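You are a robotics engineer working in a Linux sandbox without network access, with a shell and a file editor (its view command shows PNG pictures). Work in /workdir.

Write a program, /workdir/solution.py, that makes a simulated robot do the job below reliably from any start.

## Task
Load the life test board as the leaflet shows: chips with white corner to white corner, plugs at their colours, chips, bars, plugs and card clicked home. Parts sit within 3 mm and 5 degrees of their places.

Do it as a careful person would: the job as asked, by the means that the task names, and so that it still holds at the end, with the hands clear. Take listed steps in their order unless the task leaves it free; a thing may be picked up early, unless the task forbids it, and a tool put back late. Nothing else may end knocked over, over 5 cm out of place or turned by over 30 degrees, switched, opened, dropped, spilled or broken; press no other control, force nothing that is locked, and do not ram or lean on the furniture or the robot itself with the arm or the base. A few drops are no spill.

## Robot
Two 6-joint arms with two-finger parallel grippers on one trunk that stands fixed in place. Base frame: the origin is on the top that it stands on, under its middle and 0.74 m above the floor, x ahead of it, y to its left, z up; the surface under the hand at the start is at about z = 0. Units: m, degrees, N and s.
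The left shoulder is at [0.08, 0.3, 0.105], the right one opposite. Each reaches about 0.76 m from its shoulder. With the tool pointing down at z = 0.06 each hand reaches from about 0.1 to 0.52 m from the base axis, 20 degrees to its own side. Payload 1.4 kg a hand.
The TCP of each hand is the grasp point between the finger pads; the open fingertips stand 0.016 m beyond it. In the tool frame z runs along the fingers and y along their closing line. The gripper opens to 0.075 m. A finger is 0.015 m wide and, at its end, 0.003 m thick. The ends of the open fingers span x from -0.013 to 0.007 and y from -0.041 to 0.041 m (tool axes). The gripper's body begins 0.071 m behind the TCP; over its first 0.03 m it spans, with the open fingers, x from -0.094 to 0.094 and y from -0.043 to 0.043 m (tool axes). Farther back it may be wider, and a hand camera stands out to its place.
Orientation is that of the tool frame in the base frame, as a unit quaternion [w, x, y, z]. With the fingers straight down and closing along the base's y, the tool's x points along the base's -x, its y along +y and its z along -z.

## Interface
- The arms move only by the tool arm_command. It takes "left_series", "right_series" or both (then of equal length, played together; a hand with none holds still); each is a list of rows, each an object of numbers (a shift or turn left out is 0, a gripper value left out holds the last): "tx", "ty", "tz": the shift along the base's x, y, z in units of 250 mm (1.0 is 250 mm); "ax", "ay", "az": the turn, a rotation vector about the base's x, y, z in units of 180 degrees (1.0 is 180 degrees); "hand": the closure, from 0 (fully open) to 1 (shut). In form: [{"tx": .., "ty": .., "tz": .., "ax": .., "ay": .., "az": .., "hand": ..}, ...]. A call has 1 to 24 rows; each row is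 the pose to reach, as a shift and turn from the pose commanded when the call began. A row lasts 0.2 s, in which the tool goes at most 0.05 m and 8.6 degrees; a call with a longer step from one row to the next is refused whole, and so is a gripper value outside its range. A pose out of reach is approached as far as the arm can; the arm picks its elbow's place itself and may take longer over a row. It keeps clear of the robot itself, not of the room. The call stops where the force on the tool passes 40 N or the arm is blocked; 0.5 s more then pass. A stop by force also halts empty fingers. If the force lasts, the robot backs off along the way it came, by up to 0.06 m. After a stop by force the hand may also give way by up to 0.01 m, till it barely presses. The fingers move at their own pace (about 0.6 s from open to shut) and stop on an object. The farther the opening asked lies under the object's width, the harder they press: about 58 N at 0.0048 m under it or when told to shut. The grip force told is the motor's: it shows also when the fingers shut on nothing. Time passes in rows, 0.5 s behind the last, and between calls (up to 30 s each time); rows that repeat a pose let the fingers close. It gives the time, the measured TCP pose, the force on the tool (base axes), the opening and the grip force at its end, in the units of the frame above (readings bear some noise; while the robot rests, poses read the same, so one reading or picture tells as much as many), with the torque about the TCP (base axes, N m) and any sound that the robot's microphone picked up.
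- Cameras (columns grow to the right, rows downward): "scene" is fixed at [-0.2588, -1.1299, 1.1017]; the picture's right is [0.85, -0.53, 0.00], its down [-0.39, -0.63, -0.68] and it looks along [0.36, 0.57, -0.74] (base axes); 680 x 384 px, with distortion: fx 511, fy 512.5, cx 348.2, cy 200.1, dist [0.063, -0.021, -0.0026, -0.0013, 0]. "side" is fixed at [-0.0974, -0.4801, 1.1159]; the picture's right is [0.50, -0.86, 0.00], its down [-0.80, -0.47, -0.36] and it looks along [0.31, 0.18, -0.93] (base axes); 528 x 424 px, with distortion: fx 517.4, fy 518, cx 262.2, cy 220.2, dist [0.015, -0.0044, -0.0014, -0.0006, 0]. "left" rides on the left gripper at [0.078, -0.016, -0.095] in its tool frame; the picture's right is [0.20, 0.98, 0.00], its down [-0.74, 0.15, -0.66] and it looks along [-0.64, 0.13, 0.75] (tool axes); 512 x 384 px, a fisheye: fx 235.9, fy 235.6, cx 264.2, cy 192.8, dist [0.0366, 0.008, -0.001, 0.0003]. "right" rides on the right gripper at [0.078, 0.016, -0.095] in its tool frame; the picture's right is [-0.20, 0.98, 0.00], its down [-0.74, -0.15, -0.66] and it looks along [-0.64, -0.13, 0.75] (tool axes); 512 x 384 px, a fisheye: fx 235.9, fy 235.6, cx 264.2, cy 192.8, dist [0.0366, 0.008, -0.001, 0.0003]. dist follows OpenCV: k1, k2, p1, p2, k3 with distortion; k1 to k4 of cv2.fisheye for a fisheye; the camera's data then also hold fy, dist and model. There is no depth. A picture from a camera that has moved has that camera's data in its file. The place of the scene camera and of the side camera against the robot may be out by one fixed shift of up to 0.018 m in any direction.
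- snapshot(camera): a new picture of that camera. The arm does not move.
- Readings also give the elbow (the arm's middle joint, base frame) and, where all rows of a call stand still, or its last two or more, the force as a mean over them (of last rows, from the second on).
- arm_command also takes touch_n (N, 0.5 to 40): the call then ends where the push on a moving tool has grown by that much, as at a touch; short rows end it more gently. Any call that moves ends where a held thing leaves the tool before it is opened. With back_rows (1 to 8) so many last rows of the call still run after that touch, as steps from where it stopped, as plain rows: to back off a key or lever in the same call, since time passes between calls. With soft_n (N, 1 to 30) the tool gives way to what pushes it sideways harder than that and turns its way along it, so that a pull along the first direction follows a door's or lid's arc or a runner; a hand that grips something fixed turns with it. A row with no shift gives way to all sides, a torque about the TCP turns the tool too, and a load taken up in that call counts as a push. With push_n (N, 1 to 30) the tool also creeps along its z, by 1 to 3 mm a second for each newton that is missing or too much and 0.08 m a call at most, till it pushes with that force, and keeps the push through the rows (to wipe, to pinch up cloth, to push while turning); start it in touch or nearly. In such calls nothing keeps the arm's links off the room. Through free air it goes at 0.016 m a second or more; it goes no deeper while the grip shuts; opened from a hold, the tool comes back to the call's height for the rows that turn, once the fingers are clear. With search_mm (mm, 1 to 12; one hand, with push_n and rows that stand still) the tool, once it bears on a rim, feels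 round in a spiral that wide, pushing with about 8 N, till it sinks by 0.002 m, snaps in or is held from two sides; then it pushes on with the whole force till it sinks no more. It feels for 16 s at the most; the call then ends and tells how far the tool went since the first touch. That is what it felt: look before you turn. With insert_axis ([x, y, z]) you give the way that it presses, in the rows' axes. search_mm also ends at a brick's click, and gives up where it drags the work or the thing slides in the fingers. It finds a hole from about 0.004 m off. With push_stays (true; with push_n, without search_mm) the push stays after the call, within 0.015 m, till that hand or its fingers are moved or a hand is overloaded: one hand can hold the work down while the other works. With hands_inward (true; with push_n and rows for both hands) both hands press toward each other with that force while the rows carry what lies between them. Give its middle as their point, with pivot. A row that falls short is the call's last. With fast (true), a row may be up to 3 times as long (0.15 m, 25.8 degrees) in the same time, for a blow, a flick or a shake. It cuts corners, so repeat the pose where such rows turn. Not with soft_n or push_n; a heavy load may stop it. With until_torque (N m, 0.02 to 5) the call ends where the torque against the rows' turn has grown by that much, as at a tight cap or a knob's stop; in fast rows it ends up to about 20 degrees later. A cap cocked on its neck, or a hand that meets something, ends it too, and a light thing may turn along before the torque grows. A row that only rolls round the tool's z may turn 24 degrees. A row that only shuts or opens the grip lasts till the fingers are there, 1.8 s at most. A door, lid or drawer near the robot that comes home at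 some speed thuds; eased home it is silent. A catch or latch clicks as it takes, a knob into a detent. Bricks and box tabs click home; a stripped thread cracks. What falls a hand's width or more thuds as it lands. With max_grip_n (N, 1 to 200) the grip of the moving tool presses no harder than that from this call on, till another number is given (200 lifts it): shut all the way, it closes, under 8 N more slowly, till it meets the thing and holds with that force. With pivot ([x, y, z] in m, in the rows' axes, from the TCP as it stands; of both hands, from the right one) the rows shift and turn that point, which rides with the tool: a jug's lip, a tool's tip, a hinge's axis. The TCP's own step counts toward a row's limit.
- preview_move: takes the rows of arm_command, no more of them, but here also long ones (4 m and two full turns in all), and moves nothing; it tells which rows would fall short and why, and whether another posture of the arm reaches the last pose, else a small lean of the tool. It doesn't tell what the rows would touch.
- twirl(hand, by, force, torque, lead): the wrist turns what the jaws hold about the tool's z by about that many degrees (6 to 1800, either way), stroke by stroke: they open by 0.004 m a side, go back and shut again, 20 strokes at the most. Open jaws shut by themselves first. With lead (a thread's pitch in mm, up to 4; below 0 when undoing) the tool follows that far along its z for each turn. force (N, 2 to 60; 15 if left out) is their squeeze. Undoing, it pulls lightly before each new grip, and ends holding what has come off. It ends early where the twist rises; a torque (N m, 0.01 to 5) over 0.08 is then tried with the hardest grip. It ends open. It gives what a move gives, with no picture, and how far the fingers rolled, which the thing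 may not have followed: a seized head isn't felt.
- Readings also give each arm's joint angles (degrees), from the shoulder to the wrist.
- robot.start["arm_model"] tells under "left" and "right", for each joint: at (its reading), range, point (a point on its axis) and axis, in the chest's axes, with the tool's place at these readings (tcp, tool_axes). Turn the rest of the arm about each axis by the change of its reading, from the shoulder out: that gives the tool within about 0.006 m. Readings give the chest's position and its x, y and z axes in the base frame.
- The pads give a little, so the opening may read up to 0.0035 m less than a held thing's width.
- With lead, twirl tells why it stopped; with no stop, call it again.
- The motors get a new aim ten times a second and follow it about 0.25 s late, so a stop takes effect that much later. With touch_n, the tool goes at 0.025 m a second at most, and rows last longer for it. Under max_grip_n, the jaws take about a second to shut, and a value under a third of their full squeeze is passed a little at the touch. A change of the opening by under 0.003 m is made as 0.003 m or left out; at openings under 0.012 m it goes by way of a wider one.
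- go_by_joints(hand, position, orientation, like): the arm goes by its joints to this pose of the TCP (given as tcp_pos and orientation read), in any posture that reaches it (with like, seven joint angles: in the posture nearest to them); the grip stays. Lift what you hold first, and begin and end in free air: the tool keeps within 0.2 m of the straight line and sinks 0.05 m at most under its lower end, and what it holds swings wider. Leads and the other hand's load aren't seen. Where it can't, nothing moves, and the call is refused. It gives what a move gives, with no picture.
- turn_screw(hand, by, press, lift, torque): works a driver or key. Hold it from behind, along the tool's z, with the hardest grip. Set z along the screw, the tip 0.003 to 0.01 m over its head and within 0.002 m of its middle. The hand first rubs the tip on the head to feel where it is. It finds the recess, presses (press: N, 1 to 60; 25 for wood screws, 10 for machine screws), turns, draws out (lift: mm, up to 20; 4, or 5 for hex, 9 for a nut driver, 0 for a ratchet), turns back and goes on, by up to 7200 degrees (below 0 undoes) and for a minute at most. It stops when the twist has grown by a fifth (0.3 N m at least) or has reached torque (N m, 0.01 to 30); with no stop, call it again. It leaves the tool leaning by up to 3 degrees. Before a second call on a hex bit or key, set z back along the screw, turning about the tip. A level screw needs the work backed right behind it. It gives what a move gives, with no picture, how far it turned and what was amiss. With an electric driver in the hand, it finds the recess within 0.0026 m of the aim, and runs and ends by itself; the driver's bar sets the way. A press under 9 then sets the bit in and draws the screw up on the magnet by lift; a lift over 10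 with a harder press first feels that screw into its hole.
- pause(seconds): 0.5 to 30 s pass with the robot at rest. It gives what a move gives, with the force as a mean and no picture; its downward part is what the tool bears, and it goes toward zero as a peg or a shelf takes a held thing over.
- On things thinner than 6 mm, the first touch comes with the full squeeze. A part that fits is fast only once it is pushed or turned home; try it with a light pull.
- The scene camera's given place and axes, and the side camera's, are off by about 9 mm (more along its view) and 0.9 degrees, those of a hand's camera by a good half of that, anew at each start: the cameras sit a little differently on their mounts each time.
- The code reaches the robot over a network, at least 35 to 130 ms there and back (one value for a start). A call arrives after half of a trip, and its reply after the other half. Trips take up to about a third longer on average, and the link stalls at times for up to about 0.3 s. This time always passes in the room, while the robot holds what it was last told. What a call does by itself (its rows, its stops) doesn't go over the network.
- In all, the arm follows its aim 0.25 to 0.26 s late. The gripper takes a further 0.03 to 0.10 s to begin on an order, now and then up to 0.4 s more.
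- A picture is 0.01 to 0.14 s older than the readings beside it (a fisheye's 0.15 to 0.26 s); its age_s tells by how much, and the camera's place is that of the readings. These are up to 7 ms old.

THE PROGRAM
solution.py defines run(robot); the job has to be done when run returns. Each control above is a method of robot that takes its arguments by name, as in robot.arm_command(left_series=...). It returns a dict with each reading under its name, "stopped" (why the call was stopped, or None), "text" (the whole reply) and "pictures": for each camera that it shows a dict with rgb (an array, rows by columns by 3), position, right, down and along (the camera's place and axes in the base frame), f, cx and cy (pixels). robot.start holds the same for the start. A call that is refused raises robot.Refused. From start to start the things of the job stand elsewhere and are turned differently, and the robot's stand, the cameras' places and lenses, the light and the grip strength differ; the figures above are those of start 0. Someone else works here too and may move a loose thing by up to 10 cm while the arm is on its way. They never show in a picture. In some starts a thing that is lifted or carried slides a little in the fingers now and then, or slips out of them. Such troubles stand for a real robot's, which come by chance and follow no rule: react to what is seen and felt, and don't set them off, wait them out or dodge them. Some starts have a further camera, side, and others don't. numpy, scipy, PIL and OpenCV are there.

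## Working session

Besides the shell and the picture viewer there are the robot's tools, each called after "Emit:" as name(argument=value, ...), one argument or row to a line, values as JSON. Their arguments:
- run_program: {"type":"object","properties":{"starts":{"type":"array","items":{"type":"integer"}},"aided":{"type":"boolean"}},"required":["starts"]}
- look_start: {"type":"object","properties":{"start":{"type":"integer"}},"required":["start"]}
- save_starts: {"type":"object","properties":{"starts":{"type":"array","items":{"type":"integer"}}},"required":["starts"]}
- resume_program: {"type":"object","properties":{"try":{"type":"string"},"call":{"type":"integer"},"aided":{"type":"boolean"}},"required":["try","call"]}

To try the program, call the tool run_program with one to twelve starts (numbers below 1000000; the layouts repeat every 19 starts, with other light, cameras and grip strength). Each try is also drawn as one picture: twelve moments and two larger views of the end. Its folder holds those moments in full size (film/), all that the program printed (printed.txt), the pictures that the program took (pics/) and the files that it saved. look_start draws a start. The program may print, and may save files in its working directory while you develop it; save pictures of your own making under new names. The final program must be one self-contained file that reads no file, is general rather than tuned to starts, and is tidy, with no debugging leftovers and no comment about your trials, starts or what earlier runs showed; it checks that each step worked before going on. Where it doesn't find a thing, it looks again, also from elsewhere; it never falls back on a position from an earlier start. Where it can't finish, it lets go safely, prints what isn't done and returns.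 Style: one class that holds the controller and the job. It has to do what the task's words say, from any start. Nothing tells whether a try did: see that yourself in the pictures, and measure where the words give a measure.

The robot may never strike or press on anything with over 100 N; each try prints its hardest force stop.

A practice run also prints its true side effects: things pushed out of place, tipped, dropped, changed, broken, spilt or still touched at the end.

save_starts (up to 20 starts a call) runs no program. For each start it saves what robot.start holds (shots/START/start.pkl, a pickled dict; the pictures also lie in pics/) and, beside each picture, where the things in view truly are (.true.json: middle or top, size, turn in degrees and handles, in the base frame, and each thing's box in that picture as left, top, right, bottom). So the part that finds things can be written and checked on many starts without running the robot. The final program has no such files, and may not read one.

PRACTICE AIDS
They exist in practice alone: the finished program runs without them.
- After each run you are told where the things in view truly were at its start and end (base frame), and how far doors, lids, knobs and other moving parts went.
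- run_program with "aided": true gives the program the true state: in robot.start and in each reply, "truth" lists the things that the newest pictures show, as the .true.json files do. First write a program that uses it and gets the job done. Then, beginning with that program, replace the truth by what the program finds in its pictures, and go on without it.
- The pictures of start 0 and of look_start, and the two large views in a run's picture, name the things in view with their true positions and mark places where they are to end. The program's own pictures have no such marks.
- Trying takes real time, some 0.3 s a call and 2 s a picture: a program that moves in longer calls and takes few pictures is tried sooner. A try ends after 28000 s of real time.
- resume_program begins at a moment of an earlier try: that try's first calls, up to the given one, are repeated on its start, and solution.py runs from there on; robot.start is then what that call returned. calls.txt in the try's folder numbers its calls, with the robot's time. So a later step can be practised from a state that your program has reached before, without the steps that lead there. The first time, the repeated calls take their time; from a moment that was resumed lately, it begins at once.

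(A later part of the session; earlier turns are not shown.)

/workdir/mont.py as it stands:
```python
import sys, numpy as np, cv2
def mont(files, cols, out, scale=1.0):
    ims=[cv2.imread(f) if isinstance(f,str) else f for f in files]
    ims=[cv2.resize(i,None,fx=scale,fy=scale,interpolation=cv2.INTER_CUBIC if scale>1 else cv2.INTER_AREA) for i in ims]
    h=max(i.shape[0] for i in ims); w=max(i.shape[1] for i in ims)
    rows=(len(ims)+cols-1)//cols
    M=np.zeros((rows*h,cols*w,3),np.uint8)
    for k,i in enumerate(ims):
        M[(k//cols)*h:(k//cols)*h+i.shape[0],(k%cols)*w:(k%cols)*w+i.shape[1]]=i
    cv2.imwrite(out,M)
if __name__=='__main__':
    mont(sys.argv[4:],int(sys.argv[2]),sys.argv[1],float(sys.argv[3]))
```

Emit:
run_program(
  starts=[19,20,21,22,23,24,25,26,27,28],
)

```text
start 19: the program ran to its end; ended at 47 s after 48 calls; force stops 0; side effects: none; picture: runs/009_start19/film.png
truly, at the start (base frame, m): heat sink middle [0.345, 0.092, 0.013], turned -12.0 degrees; heat sink middle [0.1, 0.072, 0.013], turned 66.0 degrees; heat sink middle [0.438, -0.177, 0.013], turned 173.0 degrees; ceramic chip middle [0.219, 0.037, 0.017], turned -92.0 degrees; clamp bar middle [0.289, -0.646, 0.006], turned -89.0 degrees; red load plug middle [0.17, -0.757, 0.007], turned 131.0 degrees; ceramic chip middle [0.216, -0.038, 0.017], turned -92.0 degrees; clamp bar middle [0.275, -0.682, 0.006], turned -90.0 degrees; yellow load plug middle [0.121, -0.496, 0.007], turned -147.0 degrees; ceramic chip middle [0.213, -0.113, 0.017], turned -92.0 degrees; clamp bar middle [0.248, -0.774, 0.006], turned -112.0 degrees; white load plug middle [0.091, -0.583, 0.007], turned 52.0 degrees; pattern card middle [0.318, -0.57, 0.032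], turned -85.0 degrees; board leaflet middle [0.56, -0.46, 0.133], turned -82.0 degrees; card block middle [0.318, -0.569, 0.007], turned -85.0 degrees; chip stand middle [0.216, -0.038, 0.006], turned -92.0 degrees
truly, at the end (base frame, m): heat sink middle [0.345, 0.092, 0.013], turned -12.0 degrees; heat sink middle [0.1, 0.072, 0.013], turned 66.0 degrees; heat sink middle [0.438, -0.177, 0.013], turned 173.0 degrees; ceramic chip middle [0.219, 0.037, 0.017], turned -92.0 degrees; clamp bar middle [0.289, -0.646, 0.006], turned -89.0 degrees; red load plug middle [0.17, -0.757, 0.007], turned 131.0 degrees; ceramic chip middle [0.216, -0.038, 0.017], turned -92.0 degrees; clamp bar middle [0.275, -0.682, 0.006], turned -90.0 degrees; yellow load plug middle [0.121, -0.496, 0.007], turned -147.0 degrees; ceramic chip middle [0.213, -0.113, 0.017], turned -92.0 degrees; clamp bar middle [0.248, -0.774, 0.006], turned -112.0 degrees; white load plug middle [0.091, -0.583, 0.007], turned 52.0 degrees; pattern card middle [0.318, -0.57, 0.032], turned -85.0 degrees; plug carrier middle [0.18, -0.635, 0.005], turned -90.0 degrees; card block middle [0.318, -0.569, 0.007], turned -85.0 degrees

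start 20: the program ran to its end; ended at 46 s after 48 calls; force stops 0; side effects: none; picture: runs/009_start20/film.png
truly, at the start (base frame, m): heat sink middle [0.275, -0.083, 0.013], turned 1.0 degrees; heat sink middle [0.298, 0.098, 0.013], turned -61.0 degrees; heat sink middle [0.366, -0.128, 0.013], turned -168.0 degrees; ceramic chip middle [0.163, -0.05, 0.017], turned -104.0 degrees; clamp bar middle [0.258, -0.575, 0.006], turned -104.0 degrees; red load plug middle [-0.038, -0.602, 0.007], turned -11.0 degrees; ceramic chip middle [0.145, -0.123, 0.017], turned -104.0 degrees; clamp bar middle [0.318, -0.685, 0.006], turned -66.0 degrees; yellow load plug middle [0.092, -0.486, 0.007], turned -14.0 degrees; ceramic chip middle [0.127, -0.196, 0.017], turned -104.0 degrees; clamp bar middle [0.167, -0.79, 0.006], turned -85.0 degrees; white load plug middle [-0.003, -0.546, 0.007], turned -97.0 degrees; pattern card middle [0.361, -0.571, 0.032], turned -123.0 degrees; board leaflet middle [0.571, -0.291, 0.133], turned -95.0 degrees; card block middle [0.362, -0.569, 0.007], turned -123.0 degrees; chip stand middle [0.145, -0.123, 0.006], turned -104.0 degrees
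truly, at the end (base frame, m): heat sink middle [0.275, -0.083, 0.013], turned 1.0 degrees; heat sink middle [0.298, 0.098, 0.013], turned -61.0 degrees; heat sink middle [0.366, -0.128, 0.013], turned -168.0 degrees; ceramic chip middle [0.163, -0.05, 0.017], turned -104.0 degrees; clamp bar middle [0.258, -0.575, 0.006], turned -104.0 degrees; red load plug middle [-0.038, -0.602, 0.007], turned -11.0 degrees; ceramic chip middle [0.145, -0.123, 0.017], turned -104.0 degrees; clamp bar middle [0.318, -0.685, 0.006], turned -66.0 degrees; yellow load plug middle [0.092, -0.486, 0.007], turned -14.0 degrees; ceramic chip middle [0.127, -0.196, 0.017], turned -104.0 degrees; clamp bar middle [0.167, -0.79, 0.006], turned -85.0 degrees; white load plug middle [-0.003, -0.546, 0.007], turned -97.0 degrees; pattern card middle [0.361, -0.571, 0.032], turned -123.0 degrees; plug carrier middle [0.18, -0.635, 0.005], turned -90.0 degrees; card block middle [0.362, -0.569, 0.007], turned -123.0 degrees; chip stand middle [0.145, -0.123, 0.006], turned -104.0 degrees

start 21: the program ran to its end; ended at 46 s after 48 calls; force stops 0; side effects: none; picture: runs/009_start21/film.png
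truly, at the start (base frame, m): heat sink middle [0.395, 0.101, 0.013], turned -175.0 degrees; heat sink middle [0.357, -0.051, 0.013], turned -67.0 degrees; heat sink middle [0.422, -0.143, 0.013], turned 62.0 degrees; ceramic chip middle [0.146, 0.063, 0.017], turned -65.0 degrees; clamp bar middle [0.36, -0.643, 0.006], turned -98.0 degrees; red load plug middle [-0.006, -0.723, 0.007], turned 136.0 degrees; ceramic chip middle [0.177, -0.005, 0.017], turned -65.0 degrees; clamp bar middle [0.263, -0.694, 0.006], turned -96.0 degrees; yellow load plug middle [0.141, -0.492, 0.007], turned -9.0 degrees; ceramic chip middle [0.209, -0.073, 0.017], turned -65.0 degrees; clamp bar middle [0.384, -0.717, 0.006], turned -72.0 degrees; white load plug middle [0.108, -0.679, 0.007], turned 101.0 degrees; pattern card middle [0.327, -0.582, 0.032], turned -95.0 degrees; board leaflet middle [0.554, -0.431, 0.133], turned -84.0 degrees; card block middle [0.327, -0.581, 0.007], turned -95.0 degrees; chip stand middle [0.177, -0.005, 0.006], turned -65.0 degrees
truly, at the end (base frame, m): heat sink middle [0.395, 0.101, 0.013], turned -175.0 degrees; heat sink middle [0.357, -0.051, 0.013], turned -67.0 degrees; heat sink middle [0.422, -0.143, 0.013], turned 62.0 degrees; ceramic chip middle [0.146, 0.063, 0.017], turned -65.0 degrees; clamp bar middle [0.36, -0.643, 0.006], turned -98.0 degrees; red load plug middle [-0.006, -0.723, 0.007], turned 136.0 degrees; ceramic chip middle [0.177, -0.005, 0.017], turned -65.0 degrees; clamp bar middle [0.263, -0.694, 0.006], turned -96.0 degrees; yellow load plug middle [0.141, -0.492, 0.007], turned -9.0 degrees; ceramic chip middle [0.209, -0.073, 0.017], turned -65.0 degrees; clamp bar middle [0.384, -0.717, 0.006], turned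 -72.0 degrees; white load plug middle [0.108, -0.679, 0.007], turned 101.0 degrees; pattern card middle [0.327, -0.582, 0.032], turned -95.0 degrees; plug carrier middle [0.18, -0.635, 0.005], turned -90.0 degrees; card block middle [0.327, -0.581, 0.007], turned -95.0 degrees

start 22: the program ran to its end; ended at 48 s after 48 calls; force stops 0; side effects: none; picture: runs/009_start22/film.png
truly, at the start (base frame, m): heat sink middle [0.337, -0.102, 0.013], turned -110.0 degrees; heat sink middle [0.332, 0.045, 0.013], turned 11.0 degrees; heat sink middle [0.125, 0.062, 0.013], turned -80.0 degrees; ceramic chip middle [0.235, 0.065, 0.017], turned -90.0 degrees; clamp bar middle [0.27, -0.631, 0.006], turned -103.0 degrees; red load plug middle [0.305, -0.693, 0.007], turned 58.0 degrees; ceramic chip middle [0.235, -0.01, 0.017], turned -90.0 degrees; clamp bar middle [0.382, -0.688, 0.006], turned 123.0 degrees; yellow load plug middle [0.1, -0.5, 0.007], turned -3.0 degrees; ceramic chip middle [0.236, -0.085, 0.017], turned -90.0 degrees; clamp bar middle [0.243, -0.772, 0.006], turned 104.0 degrees; white load plug middle [0.177, -0.607, 0.018], turned -84.0 degrees; pattern card middle [0.257, -0.568, 0.032], turned -82.0 degrees; board leaflet middle [0.566, -0.328, 0.133], turned -78.0 degrees; card block middle [0.257, -0.567, 0.007], turned -82.0 degrees; chip stand middle [0.235, -0.01, 0.006], turned -90.0 degrees
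truly, at the end (base frame, m): heat sink middle [0.337, -0.102, 0.013], turned -110.0 degrees; heat sink middle [0.332, 0.045, 0.013], turned 11.0 degrees; heat sink middle [0.125, 0.062, 0.013], turned -80.0 degrees; ceramic chip middle [0.235, 0.065, 0.017], turned -90.0 degrees; clamp bar middle [0.27, -0.631, 0.006], turned -103.0 degrees; red load plug middle [0.305, -0.693, 0.007], turned 58.0 degrees; ceramic chip middle [0.235, -0.01, 0.017], turned -90.0 degrees; clamp bar middle [0.382, -0.688, 0.006], turned 123.0 degrees; yellow load plug middle [0.1, -0.5, 0.007], turned -3.0 degrees; ceramic chip middle [0.236, -0.085, 0.017], turned -90.0 degrees; clamp bar middle [0.243, -0.772, 0.006], turned 104.0 degrees; white load plug middle [0.177, -0.607, 0.018], turned -84.0 degrees; pattern card middle [0.257, -0.568, 0.032], turned -82.0 degrees; plug carrier middle [0.177, -0.607, 0.005], turned -84.0 degrees; card block middle [0.257, -0.567, 0.007], turned -82.0 degrees

start 23: the program ran to its end; ended at 46 s after 48 calls; force stops 0; side effects: none; picture: runs/009_start23/film.png
truly, at the start (base frame, m): heat sink middle [0.379, 0.073, 0.013], turned 102.0 degrees; heat sink middle [0.138, 0.088, 0.013], turned 105.0 degrees; heat sink middle [0.298, -0.132, 0.013], turned 55.0 degrees; ceramic chip middle [0.197, 0.001, 0.017], turned -124.0 degrees; clamp bar middle [0.272, -0.606, 0.006], turned -101.0 degrees; red load plug middle [-0.005, -0.633, 0.007], turned -5.0 degrees; ceramic chip middle [0.155, -0.061, 0.017], turned -124.0 degrees; clamp bar middle [0.389, -0.686, 0.006], turned -89.0 degrees; yellow load plug middle [0.126, -0.618, 0.007], turned 109.0 degrees; ceramic chip middle [0.113, -0.123, 0.017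], turned -124.0 degrees; clamp bar middle [0.305, -0.76, 0.006], turned 160.0 degrees; white load plug middle [0.189, -0.6, 0.018], turned -87.0 degrees; pattern card middle [0.386, -0.552, 0.032], turned -104.0 degrees; board leaflet middle [0.539, -0.235, 0.133], turned -111.0 degrees; card block middle [0.386, -0.55, 0.007], turned -104.0 degrees; chip stand middle [0.155, -0.061, 0.006], turned -124.0 degrees
truly, at the end (base frame, m): heat sink middle [0.379, 0.073, 0.013], turned 102.0 degrees; heat sink middle [0.138, 0.088, 0.013], turned 105.0 degrees; heat sink middle [0.298, -0.132, 0.013], turned 55.0 degrees; ceramic chip middle [0.197, 0.001, 0.017], turned -124.0 degrees; clamp bar middle [0.272, -0.606, 0.006], turned -101.0 degrees; red load plug middle [-0.005, -0.633, 0.007], turned -5.0 degrees; ceramic chip middle [0.155, -0.061, 0.017], turned -124.0 degrees; clamp bar middle [0.389, -0.686, 0.006], turned -89.0 degrees; yellow load plug middle [0.126, -0.618, 0.007], turned 109.0 degrees; ceramic chip middle [0.113, -0.123, 0.017], turned -124.0 degrees; clamp bar middle [0.305, -0.76, 0.006], turned 160.0 degrees; white load plug middle [0.189, -0.6, 0.018], turned -87.0 degrees; pattern card middle [0.386, -0.552, 0.032], turned -104.0 degrees; plug carrier middle [0.189, -0.6, 0.005], turned -87.0 degrees; card block middle [0.386, -0.55, 0.007], turned -104.0 degrees

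start 24: the program ran to its end; ended at 47 s after 48 calls; force stops 0; side effects: lt leaflet is still touched; picture: runs/009_start24/film.png
truly, at the start (base frame, m): heat sink middle [0.049, 0.087, 0.013], turned -150.0 degrees; heat sink middle [0.077, -0.143, 0.013], turned -113.0 degrees; heat sink middle [0.453, 0.211, 0.013], turned 146.0 degrees; ceramic chip middle [0.185, -0.082, 0.017], turned 33.0 degrees; clamp bar middle [0.54, 0.508, 0.006], turned 32.0 degrees; red load plug middle [0.67, 0.279, 0.007], turned -143.0 degrees; ceramic chip middle [0.248, -0.041, 0.017], turned 33.0 degrees; clamp bar middle [0.549, 0.584, 0.006], turned 38.0 degrees; yellow load plug middle [0.581, 0.323, 0.007], turned 118.0 degrees; ceramic chip middle [0.311, 0.0, 0.017], turned 33.0 degrees; clamp bar middle [0.633, 0.58, 0.006], turned 56.0 degrees; white load plug middle [0.664, 0.356, 0.007], turned -149.0 degrees; pattern card middle [0.494, 0.444, 0.032], turned 67.0 degrees; card block middle [0.493, 0.443, 0.007], turned 67.0 degrees; plug carrier middle [0.605, 0.435, 0.005], turned 45.0 degrees; chip stand middle [0.248, -0.041, 0.006], turned 33.0 degrees
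truly, at the end (base frame, m): heat sink middle [0.049, 0.087, 0.013], turned -150.0 degrees; heat sink middle [0.077, -0.143, 0.013], turned -113.0 degrees; heat sink middle [0.453, 0.211, 0.013], turned 146.0 degrees; ceramic chip middle [0.185, -0.082, 0.017], turned 33.0 degrees; clamp bar middle [0.54, 0.508, 0.006], turned 32.0 degrees; red load plug middle [0.67, 0.279, 0.007], turned -143.0 degrees; ceramic chip middle [0.248, -0.041, 0.017], turned 33.0 degrees; clamp bar middle [0.549, 0.584, 0.006], turned 38.0 degrees; yellow load plug middle [0.581, 0.323, 0.007], turned 118.0 degrees; ceramic chip middle [0.311, 0.0, 0.017], turned 33.0 degrees; clamp bar middle [0.633, 0.58, 0.006], turned 56.0 degrees; white load plug middle [0.664, 0.356, 0.007], turned -149.0 degrees; pattern card middle [0.494, 0.444, 0.032], turned 67.0 degrees; board leaflet middle [0.201, 0.631, 0.157], turned 23.0 degrees

start 25: the program ran to its end; ended at 50 s after 48 calls; force stops 0; side effects: none; picture: runs/009_start25/film.png
truly, at the start (base frame, m): heat sink middle [0.368, 0.386, 0.013], turned -139.0 degrees; heat sink middle [0.314, 0.227, 0.013], turned -84.0 degrees; heat sink middle [0.378, -0.048, 0.013], turned -69.0 degrees; ceramic chip middle [0.177, 0.187, 0.017], turned -118.0 degrees; clamp bar middle [0.39, -0.215, 0.006], turned -99.0 degrees; red load plug middle [0.249, -0.404, 0.007], turned -116.0 degrees; ceramic chip middle [0.141, 0.121, 0.017], turned -118.0 degrees; clamp bar middle [0.412, -0.296, 0.006], turned -36.0 degrees; yellow load plug middle [0.137, -0.11, 0.007], turned -95.0 degrees; ceramic chip middle [0.106, 0.055, 0.017], turned -118.0 degrees; clamp bar middle [0.228, -0.5, 0.006], turned 97.0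 degrees; white load plug middle [0.085, -0.171, 0.007], turned 29.0 degrees; pattern card middle [0.311, -0.28, 0.032], turned -72.0 degrees; card block middle [0.31, -0.279, 0.007], turned -72.0 degrees; plug carrier middle [0.18, -0.335, 0.005], turned -90.0 degrees; board leaflet middle [0.559, 0.037, 0.133], turned -89.0 degrees
truly, at the end (base frame, m): heat sink middle [0.368, 0.386, 0.013], turned -139.0 degrees; heat sink middle [0.314, 0.227, 0.013], turned -84.0 degrees; heat sink middle [0.378, -0.048, 0.013], turned -69.0 degrees; ceramic chip middle [0.177, 0.187, 0.017], turned -118.0 degrees; clamp bar middle [0.39, -0.215, 0.006], turned -99.0 degrees; red load plug middle [0.249, -0.404, 0.007], turned -116.0 degrees; ceramic chip middle [0.141, 0.121, 0.017], turned -118.0 degrees; clamp bar middle [0.412, -0.296, 0.006], turned -36.0 degrees; yellow load plug middle [0.137, -0.11, 0.007], turned -95.0 degrees; ceramic chip middle [0.106, 0.055, 0.017], turned -118.0 degrees; clamp bar middle [0.228, -0.5, 0.006], turned 97.0 degrees; white load plug middle [0.085, -0.171, 0.007], turned 29.0 degrees; pattern card middle [0.311, -0.28, 0.032], turned -72.0 degrees; plug carrier middle [0.18, -0.335, 0.005], turned -90.0 degrees; card block middle [0.31, -0.279, 0.007], turned -72.0 degrees; chip stand middle [0.141, 0.121, 0.006], turned -118.0 degrees

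start 26: the program ran to its end; ended at 46 s after 48 calls; force stops 0; side effects: none; picture: runs/009_start26/film.png
truly, at the start (base frame, m): heat sink middle [0.205, 0.159, 0.013], turned -116.0 degrees; heat sink middle [0.385, -0.303, 0.013], turned -175.0 degrees; heat sink middle [0.368, -0.108, 0.013], turned -59.0 degrees; ceramic chip middle [0.239, 0.025, 0.017], turned -99.0 degrees; clamp bar middle [0.365, -0.665, 0.006], turned -178.0 degrees; red load plug middle [0.307, -0.679, 0.007], turned -175.0 degrees; ceramic chip middle [0.228, -0.049, 0.017], turned -99.0 degrees; clamp bar middle [0.25, -0.586, 0.006], turned 53.0 degrees; yellow load plug middle [0.086, -0.566, 0.018], turned -88.0 degrees; ceramic chip middle [0.217, -0.123, 0.017], turned -99.0 degrees; clamp bar middle [0.251, -0.678, 0.006], turned -172.0 degrees; white load plug middle [0.037, -0.587, 0.007], turned 174.0 degrees; pattern card middle [0.381, -0.533, 0.032], turned -107.0 degrees; board leaflet middle [0.562, -0.448, 0.133], turned -83.0 degrees; card block middle [0.382, -0.532, 0.007], turned -107.0 degrees; chip stand middle [0.228, -0.049, 0.006], turned -99.0 degrees
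truly, at the end (base frame, m): heat sink middle [0.205, 0.159, 0.013], turned -116.0 degrees; heat sink middle [0.385, -0.303, 0.013], turned -175.0 degrees; heat sink middle [0.368, -0.108, 0.013], turned -59.0 degrees; ceramic chip middle [0.239, 0.025, 0.017], turned -99.0 degrees; clamp bar middle [0.365, -0.665, 0.006], turned -178.0 degrees; red load plug middle [0.307, -0.679, 0.007], turned -175.0 degrees; ceramic chip middle [0.228, -0.049, 0.017], turned -99.0 degrees; clamp bar middle [0.25, -0.586, 0.006], turned 53.0 degrees; yellow load plug middle [0.086, -0.566, 0.018], turned -88.0 degrees; ceramic chip middle [0.217, -0.123, 0.017], turned -99.0 degrees; clamp bar middle [0.251, -0.678, 0.006], turned -172.0 degrees; white load plug middle [0.037, -0.587, 0.007], turned 174.0 degrees; pattern card middle [0.381, -0.533, 0.032], turned -107.0 degrees; plug carrier middle [0.088, -0.621, 0.005], turned -88.0 degrees; card block middle [0.382, -0.532, 0.007], turned -107.0 degrees

start 27: the program ran to its end; ended at 47 s after 48 calls; force stops 0; side effects: none; picture: runs/009_start27/film.png
truly, at the start (base frame, m): heat sink middle [0.339, 0.07, 0.013], turned 21.0 degrees; heat sink middle [0.195, 0.083, 0.013], turned 79.0 degrees; heat sink middle [0.346, -0.187, 0.013], turned -141.0 degrees; ceramic chip middle [0.162, -0.022, 0.017], turned -106.0 degrees; clamp bar middle [0.352, -0.535, 0.006], turned -159.0 degrees; red load plug middle [0.098, -0.68, 0.018], turned -115.0 degrees; ceramic chip middle [0.14, -0.094, 0.017], turned -106.0 degrees; clamp bar middle [0.322, -0.623, 0.006], turned -103.0 degrees; yellow load plug middle [0.146, -0.581, 0.018], turned -115.0 degrees; ceramic chip middle [0.119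, -0.165, 0.017], turned -106.0 degrees; clamp bar middle [0.477, -0.601, 0.006], turned -33.0 degrees; white load plug middle [0.111, -0.508, 0.007], turned 154.0 degrees; pattern card middle [0.241, -0.562, 0.032], turned -97.0 degrees; board leaflet middle [0.575, -0.273, 0.133], turned -77.0 degrees; card block middle [0.242, -0.56, 0.007], turned -97.0 degrees; chip stand middle [0.14, -0.094, 0.006], turned -106.0 degrees
truly, at the end (base frame, m): heat sink middle [0.339, 0.07, 0.013], turned 21.0 degrees; heat sink middle [0.195, 0.083, 0.013], turned 79.0 degrees; heat sink middle [0.346, -0.187, 0.013], turned -141.0 degrees; ceramic chip middle [0.162, -0.022, 0.017], turned -106.0 degrees; clamp bar middle [0.352, -0.535, 0.006], turned -159.0 degrees; red load plug middle [0.098, -0.68, 0.018], turned -115.0 degrees; ceramic chip middle [0.14, -0.094, 0.017], turned -106.0 degrees; clamp bar middle [0.322, -0.623, 0.006], turned -103.0 degrees; yellow load plug middle [0.146, -0.581, 0.018], turned -115.0 degrees; ceramic chip middle [0.119, -0.165, 0.017], turned -106.0 degrees; clamp bar middle [0.477, -0.601, 0.006], turned -33.0 degrees; white load plug middle [0.111, -0.508, 0.007], turned 154.0 degrees; pattern card middle [0.241, -0.562, 0.032], turned -97.0 degrees; plug carrier middle [0.122, -0.63, 0.005], turned -115.0 degrees; card block middle [0.242, -0.56, 0.007], turned -97.0 degrees; chip stand middle [0.14, -0.094, 0.006], turned -106.0 degrees

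start 28: the program ran to its end; ended at 46 s after 48 calls; force stops 0; side effects: none; picture: runs/009_start28/film.png
truly, at the start (base frame, m): heat sink middle [0.379, -0.125, 0.013], turned 138.0 degrees; heat sink middle [0.341, 0.145, 0.013], turned 129.0 degrees; heat sink middle [0.39, -0.445, 0.013], turned -120.0 degrees; ceramic chip middle [0.179, 0.006, 0.017], turned -99.0 degrees; clamp bar middle [0.361, -0.609, 0.006], turned 88.0 degrees; red load plug middle [0.18, -0.69, 0.018], turned -90.0 degrees; ceramic chip middle [0.168, -0.068, 0.017], turned -99.0 degrees; clamp bar middle [0.264, -0.703, 0.006], turned -93.0 degrees; yellow load plug middle [0.085, -0.512, 0.007], turned -79.0 degrees; ceramic chip middle [0.156, -0.143, 0.017], turned -99.0 degrees; clamp bar middle [0.398, -0.705, 0.006], turned 36.0 degrees; white load plug middle [0.24, -0.566, 0.007], turned 85.0 degrees; pattern card middle [0.373, -0.532, 0.032], turned -84.0 degrees; board leaflet middle [0.575, -0.408, 0.133], turned -93.0 degrees; card block middle [0.372, -0.53, 0.007], turned -84.0 degrees; chip stand middle [0.168, -0.068, 0.006], turned -99.0 degrees
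truly, at the end (base frame, m): heat sink middle [0.379, -0.125, 0.013], turned 138.0 degrees; heat sink middle [0.341, 0.145, 0.013], turned 129.0 degrees; heat sink middle [0.39, -0.445, 0.013], turned -120.0 degrees; ceramic chip middle [0.179, 0.006, 0.017], turned -99.0 degrees; clamp bar middle [0.361, -0.609, 0.006], turned 88.0 degrees; red load plug middle [0.18, -0.69, 0.018], turned -90.0 degrees; ceramic chip middle [0.168, -0.068, 0.017], turned -99.0 degrees; clamp bar middle [0.264, -0.703, 0.006], turned -93.0 degrees; yellow load plug middle [0.085, -0.512, 0.007], turned -79.0 degrees; ceramic chip middle [0.156, -0.143, 0.017], turned -99.0 degrees; clamp bar middle [0.398, -0.705, 0.006], turned 36.0 degrees; white load plug middle [0.24, -0.566, 0.007], turned 85.0 degrees; pattern card middle [0.373, -0.532, 0.032], turned -84.0 degrees; plug carrier middle [0.18, -0.635, 0.005], turned -90.0 degrees; card block middle [0.372, -0.53, 0.007], turned -84.0 degrees
```

```bash
cd /workdir && cat > dev/show.py <<'E'
import sys,pickle,cv2,numpy as np
sys.path.insert(0,'/workdir')
from mont import mont
L=pickle.load(open(sys.argv[1],'rb'))
if isinstance(L,tuple): L=L[0]+[dict(pic=p,tag=k) for k,p in L[1]['pictures'].items()]
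cols=int(sys.argv[2]);sc=float(sys.argv[3])
idx=[int(a) for a in sys.argv[4:]] or range(len(L))
ims=[]
for i in idx:
    im=L[i]['pic']['rgb'][:,:,::-1].copy(); cv2.putText(im,str(i)+L[i].get('tag',''),(3,20),0,.6,(255,255,255),2); ims.append(im)
mont(ims,cols,'/workdir/tmp/a.png',sc)
E
python dev/show.py runs/009_start24/log.pkl 4 0.73 0 1 2 3 4 5 7 8 9 10 14 15 16 17 18 19
```

```text
(no output)
```

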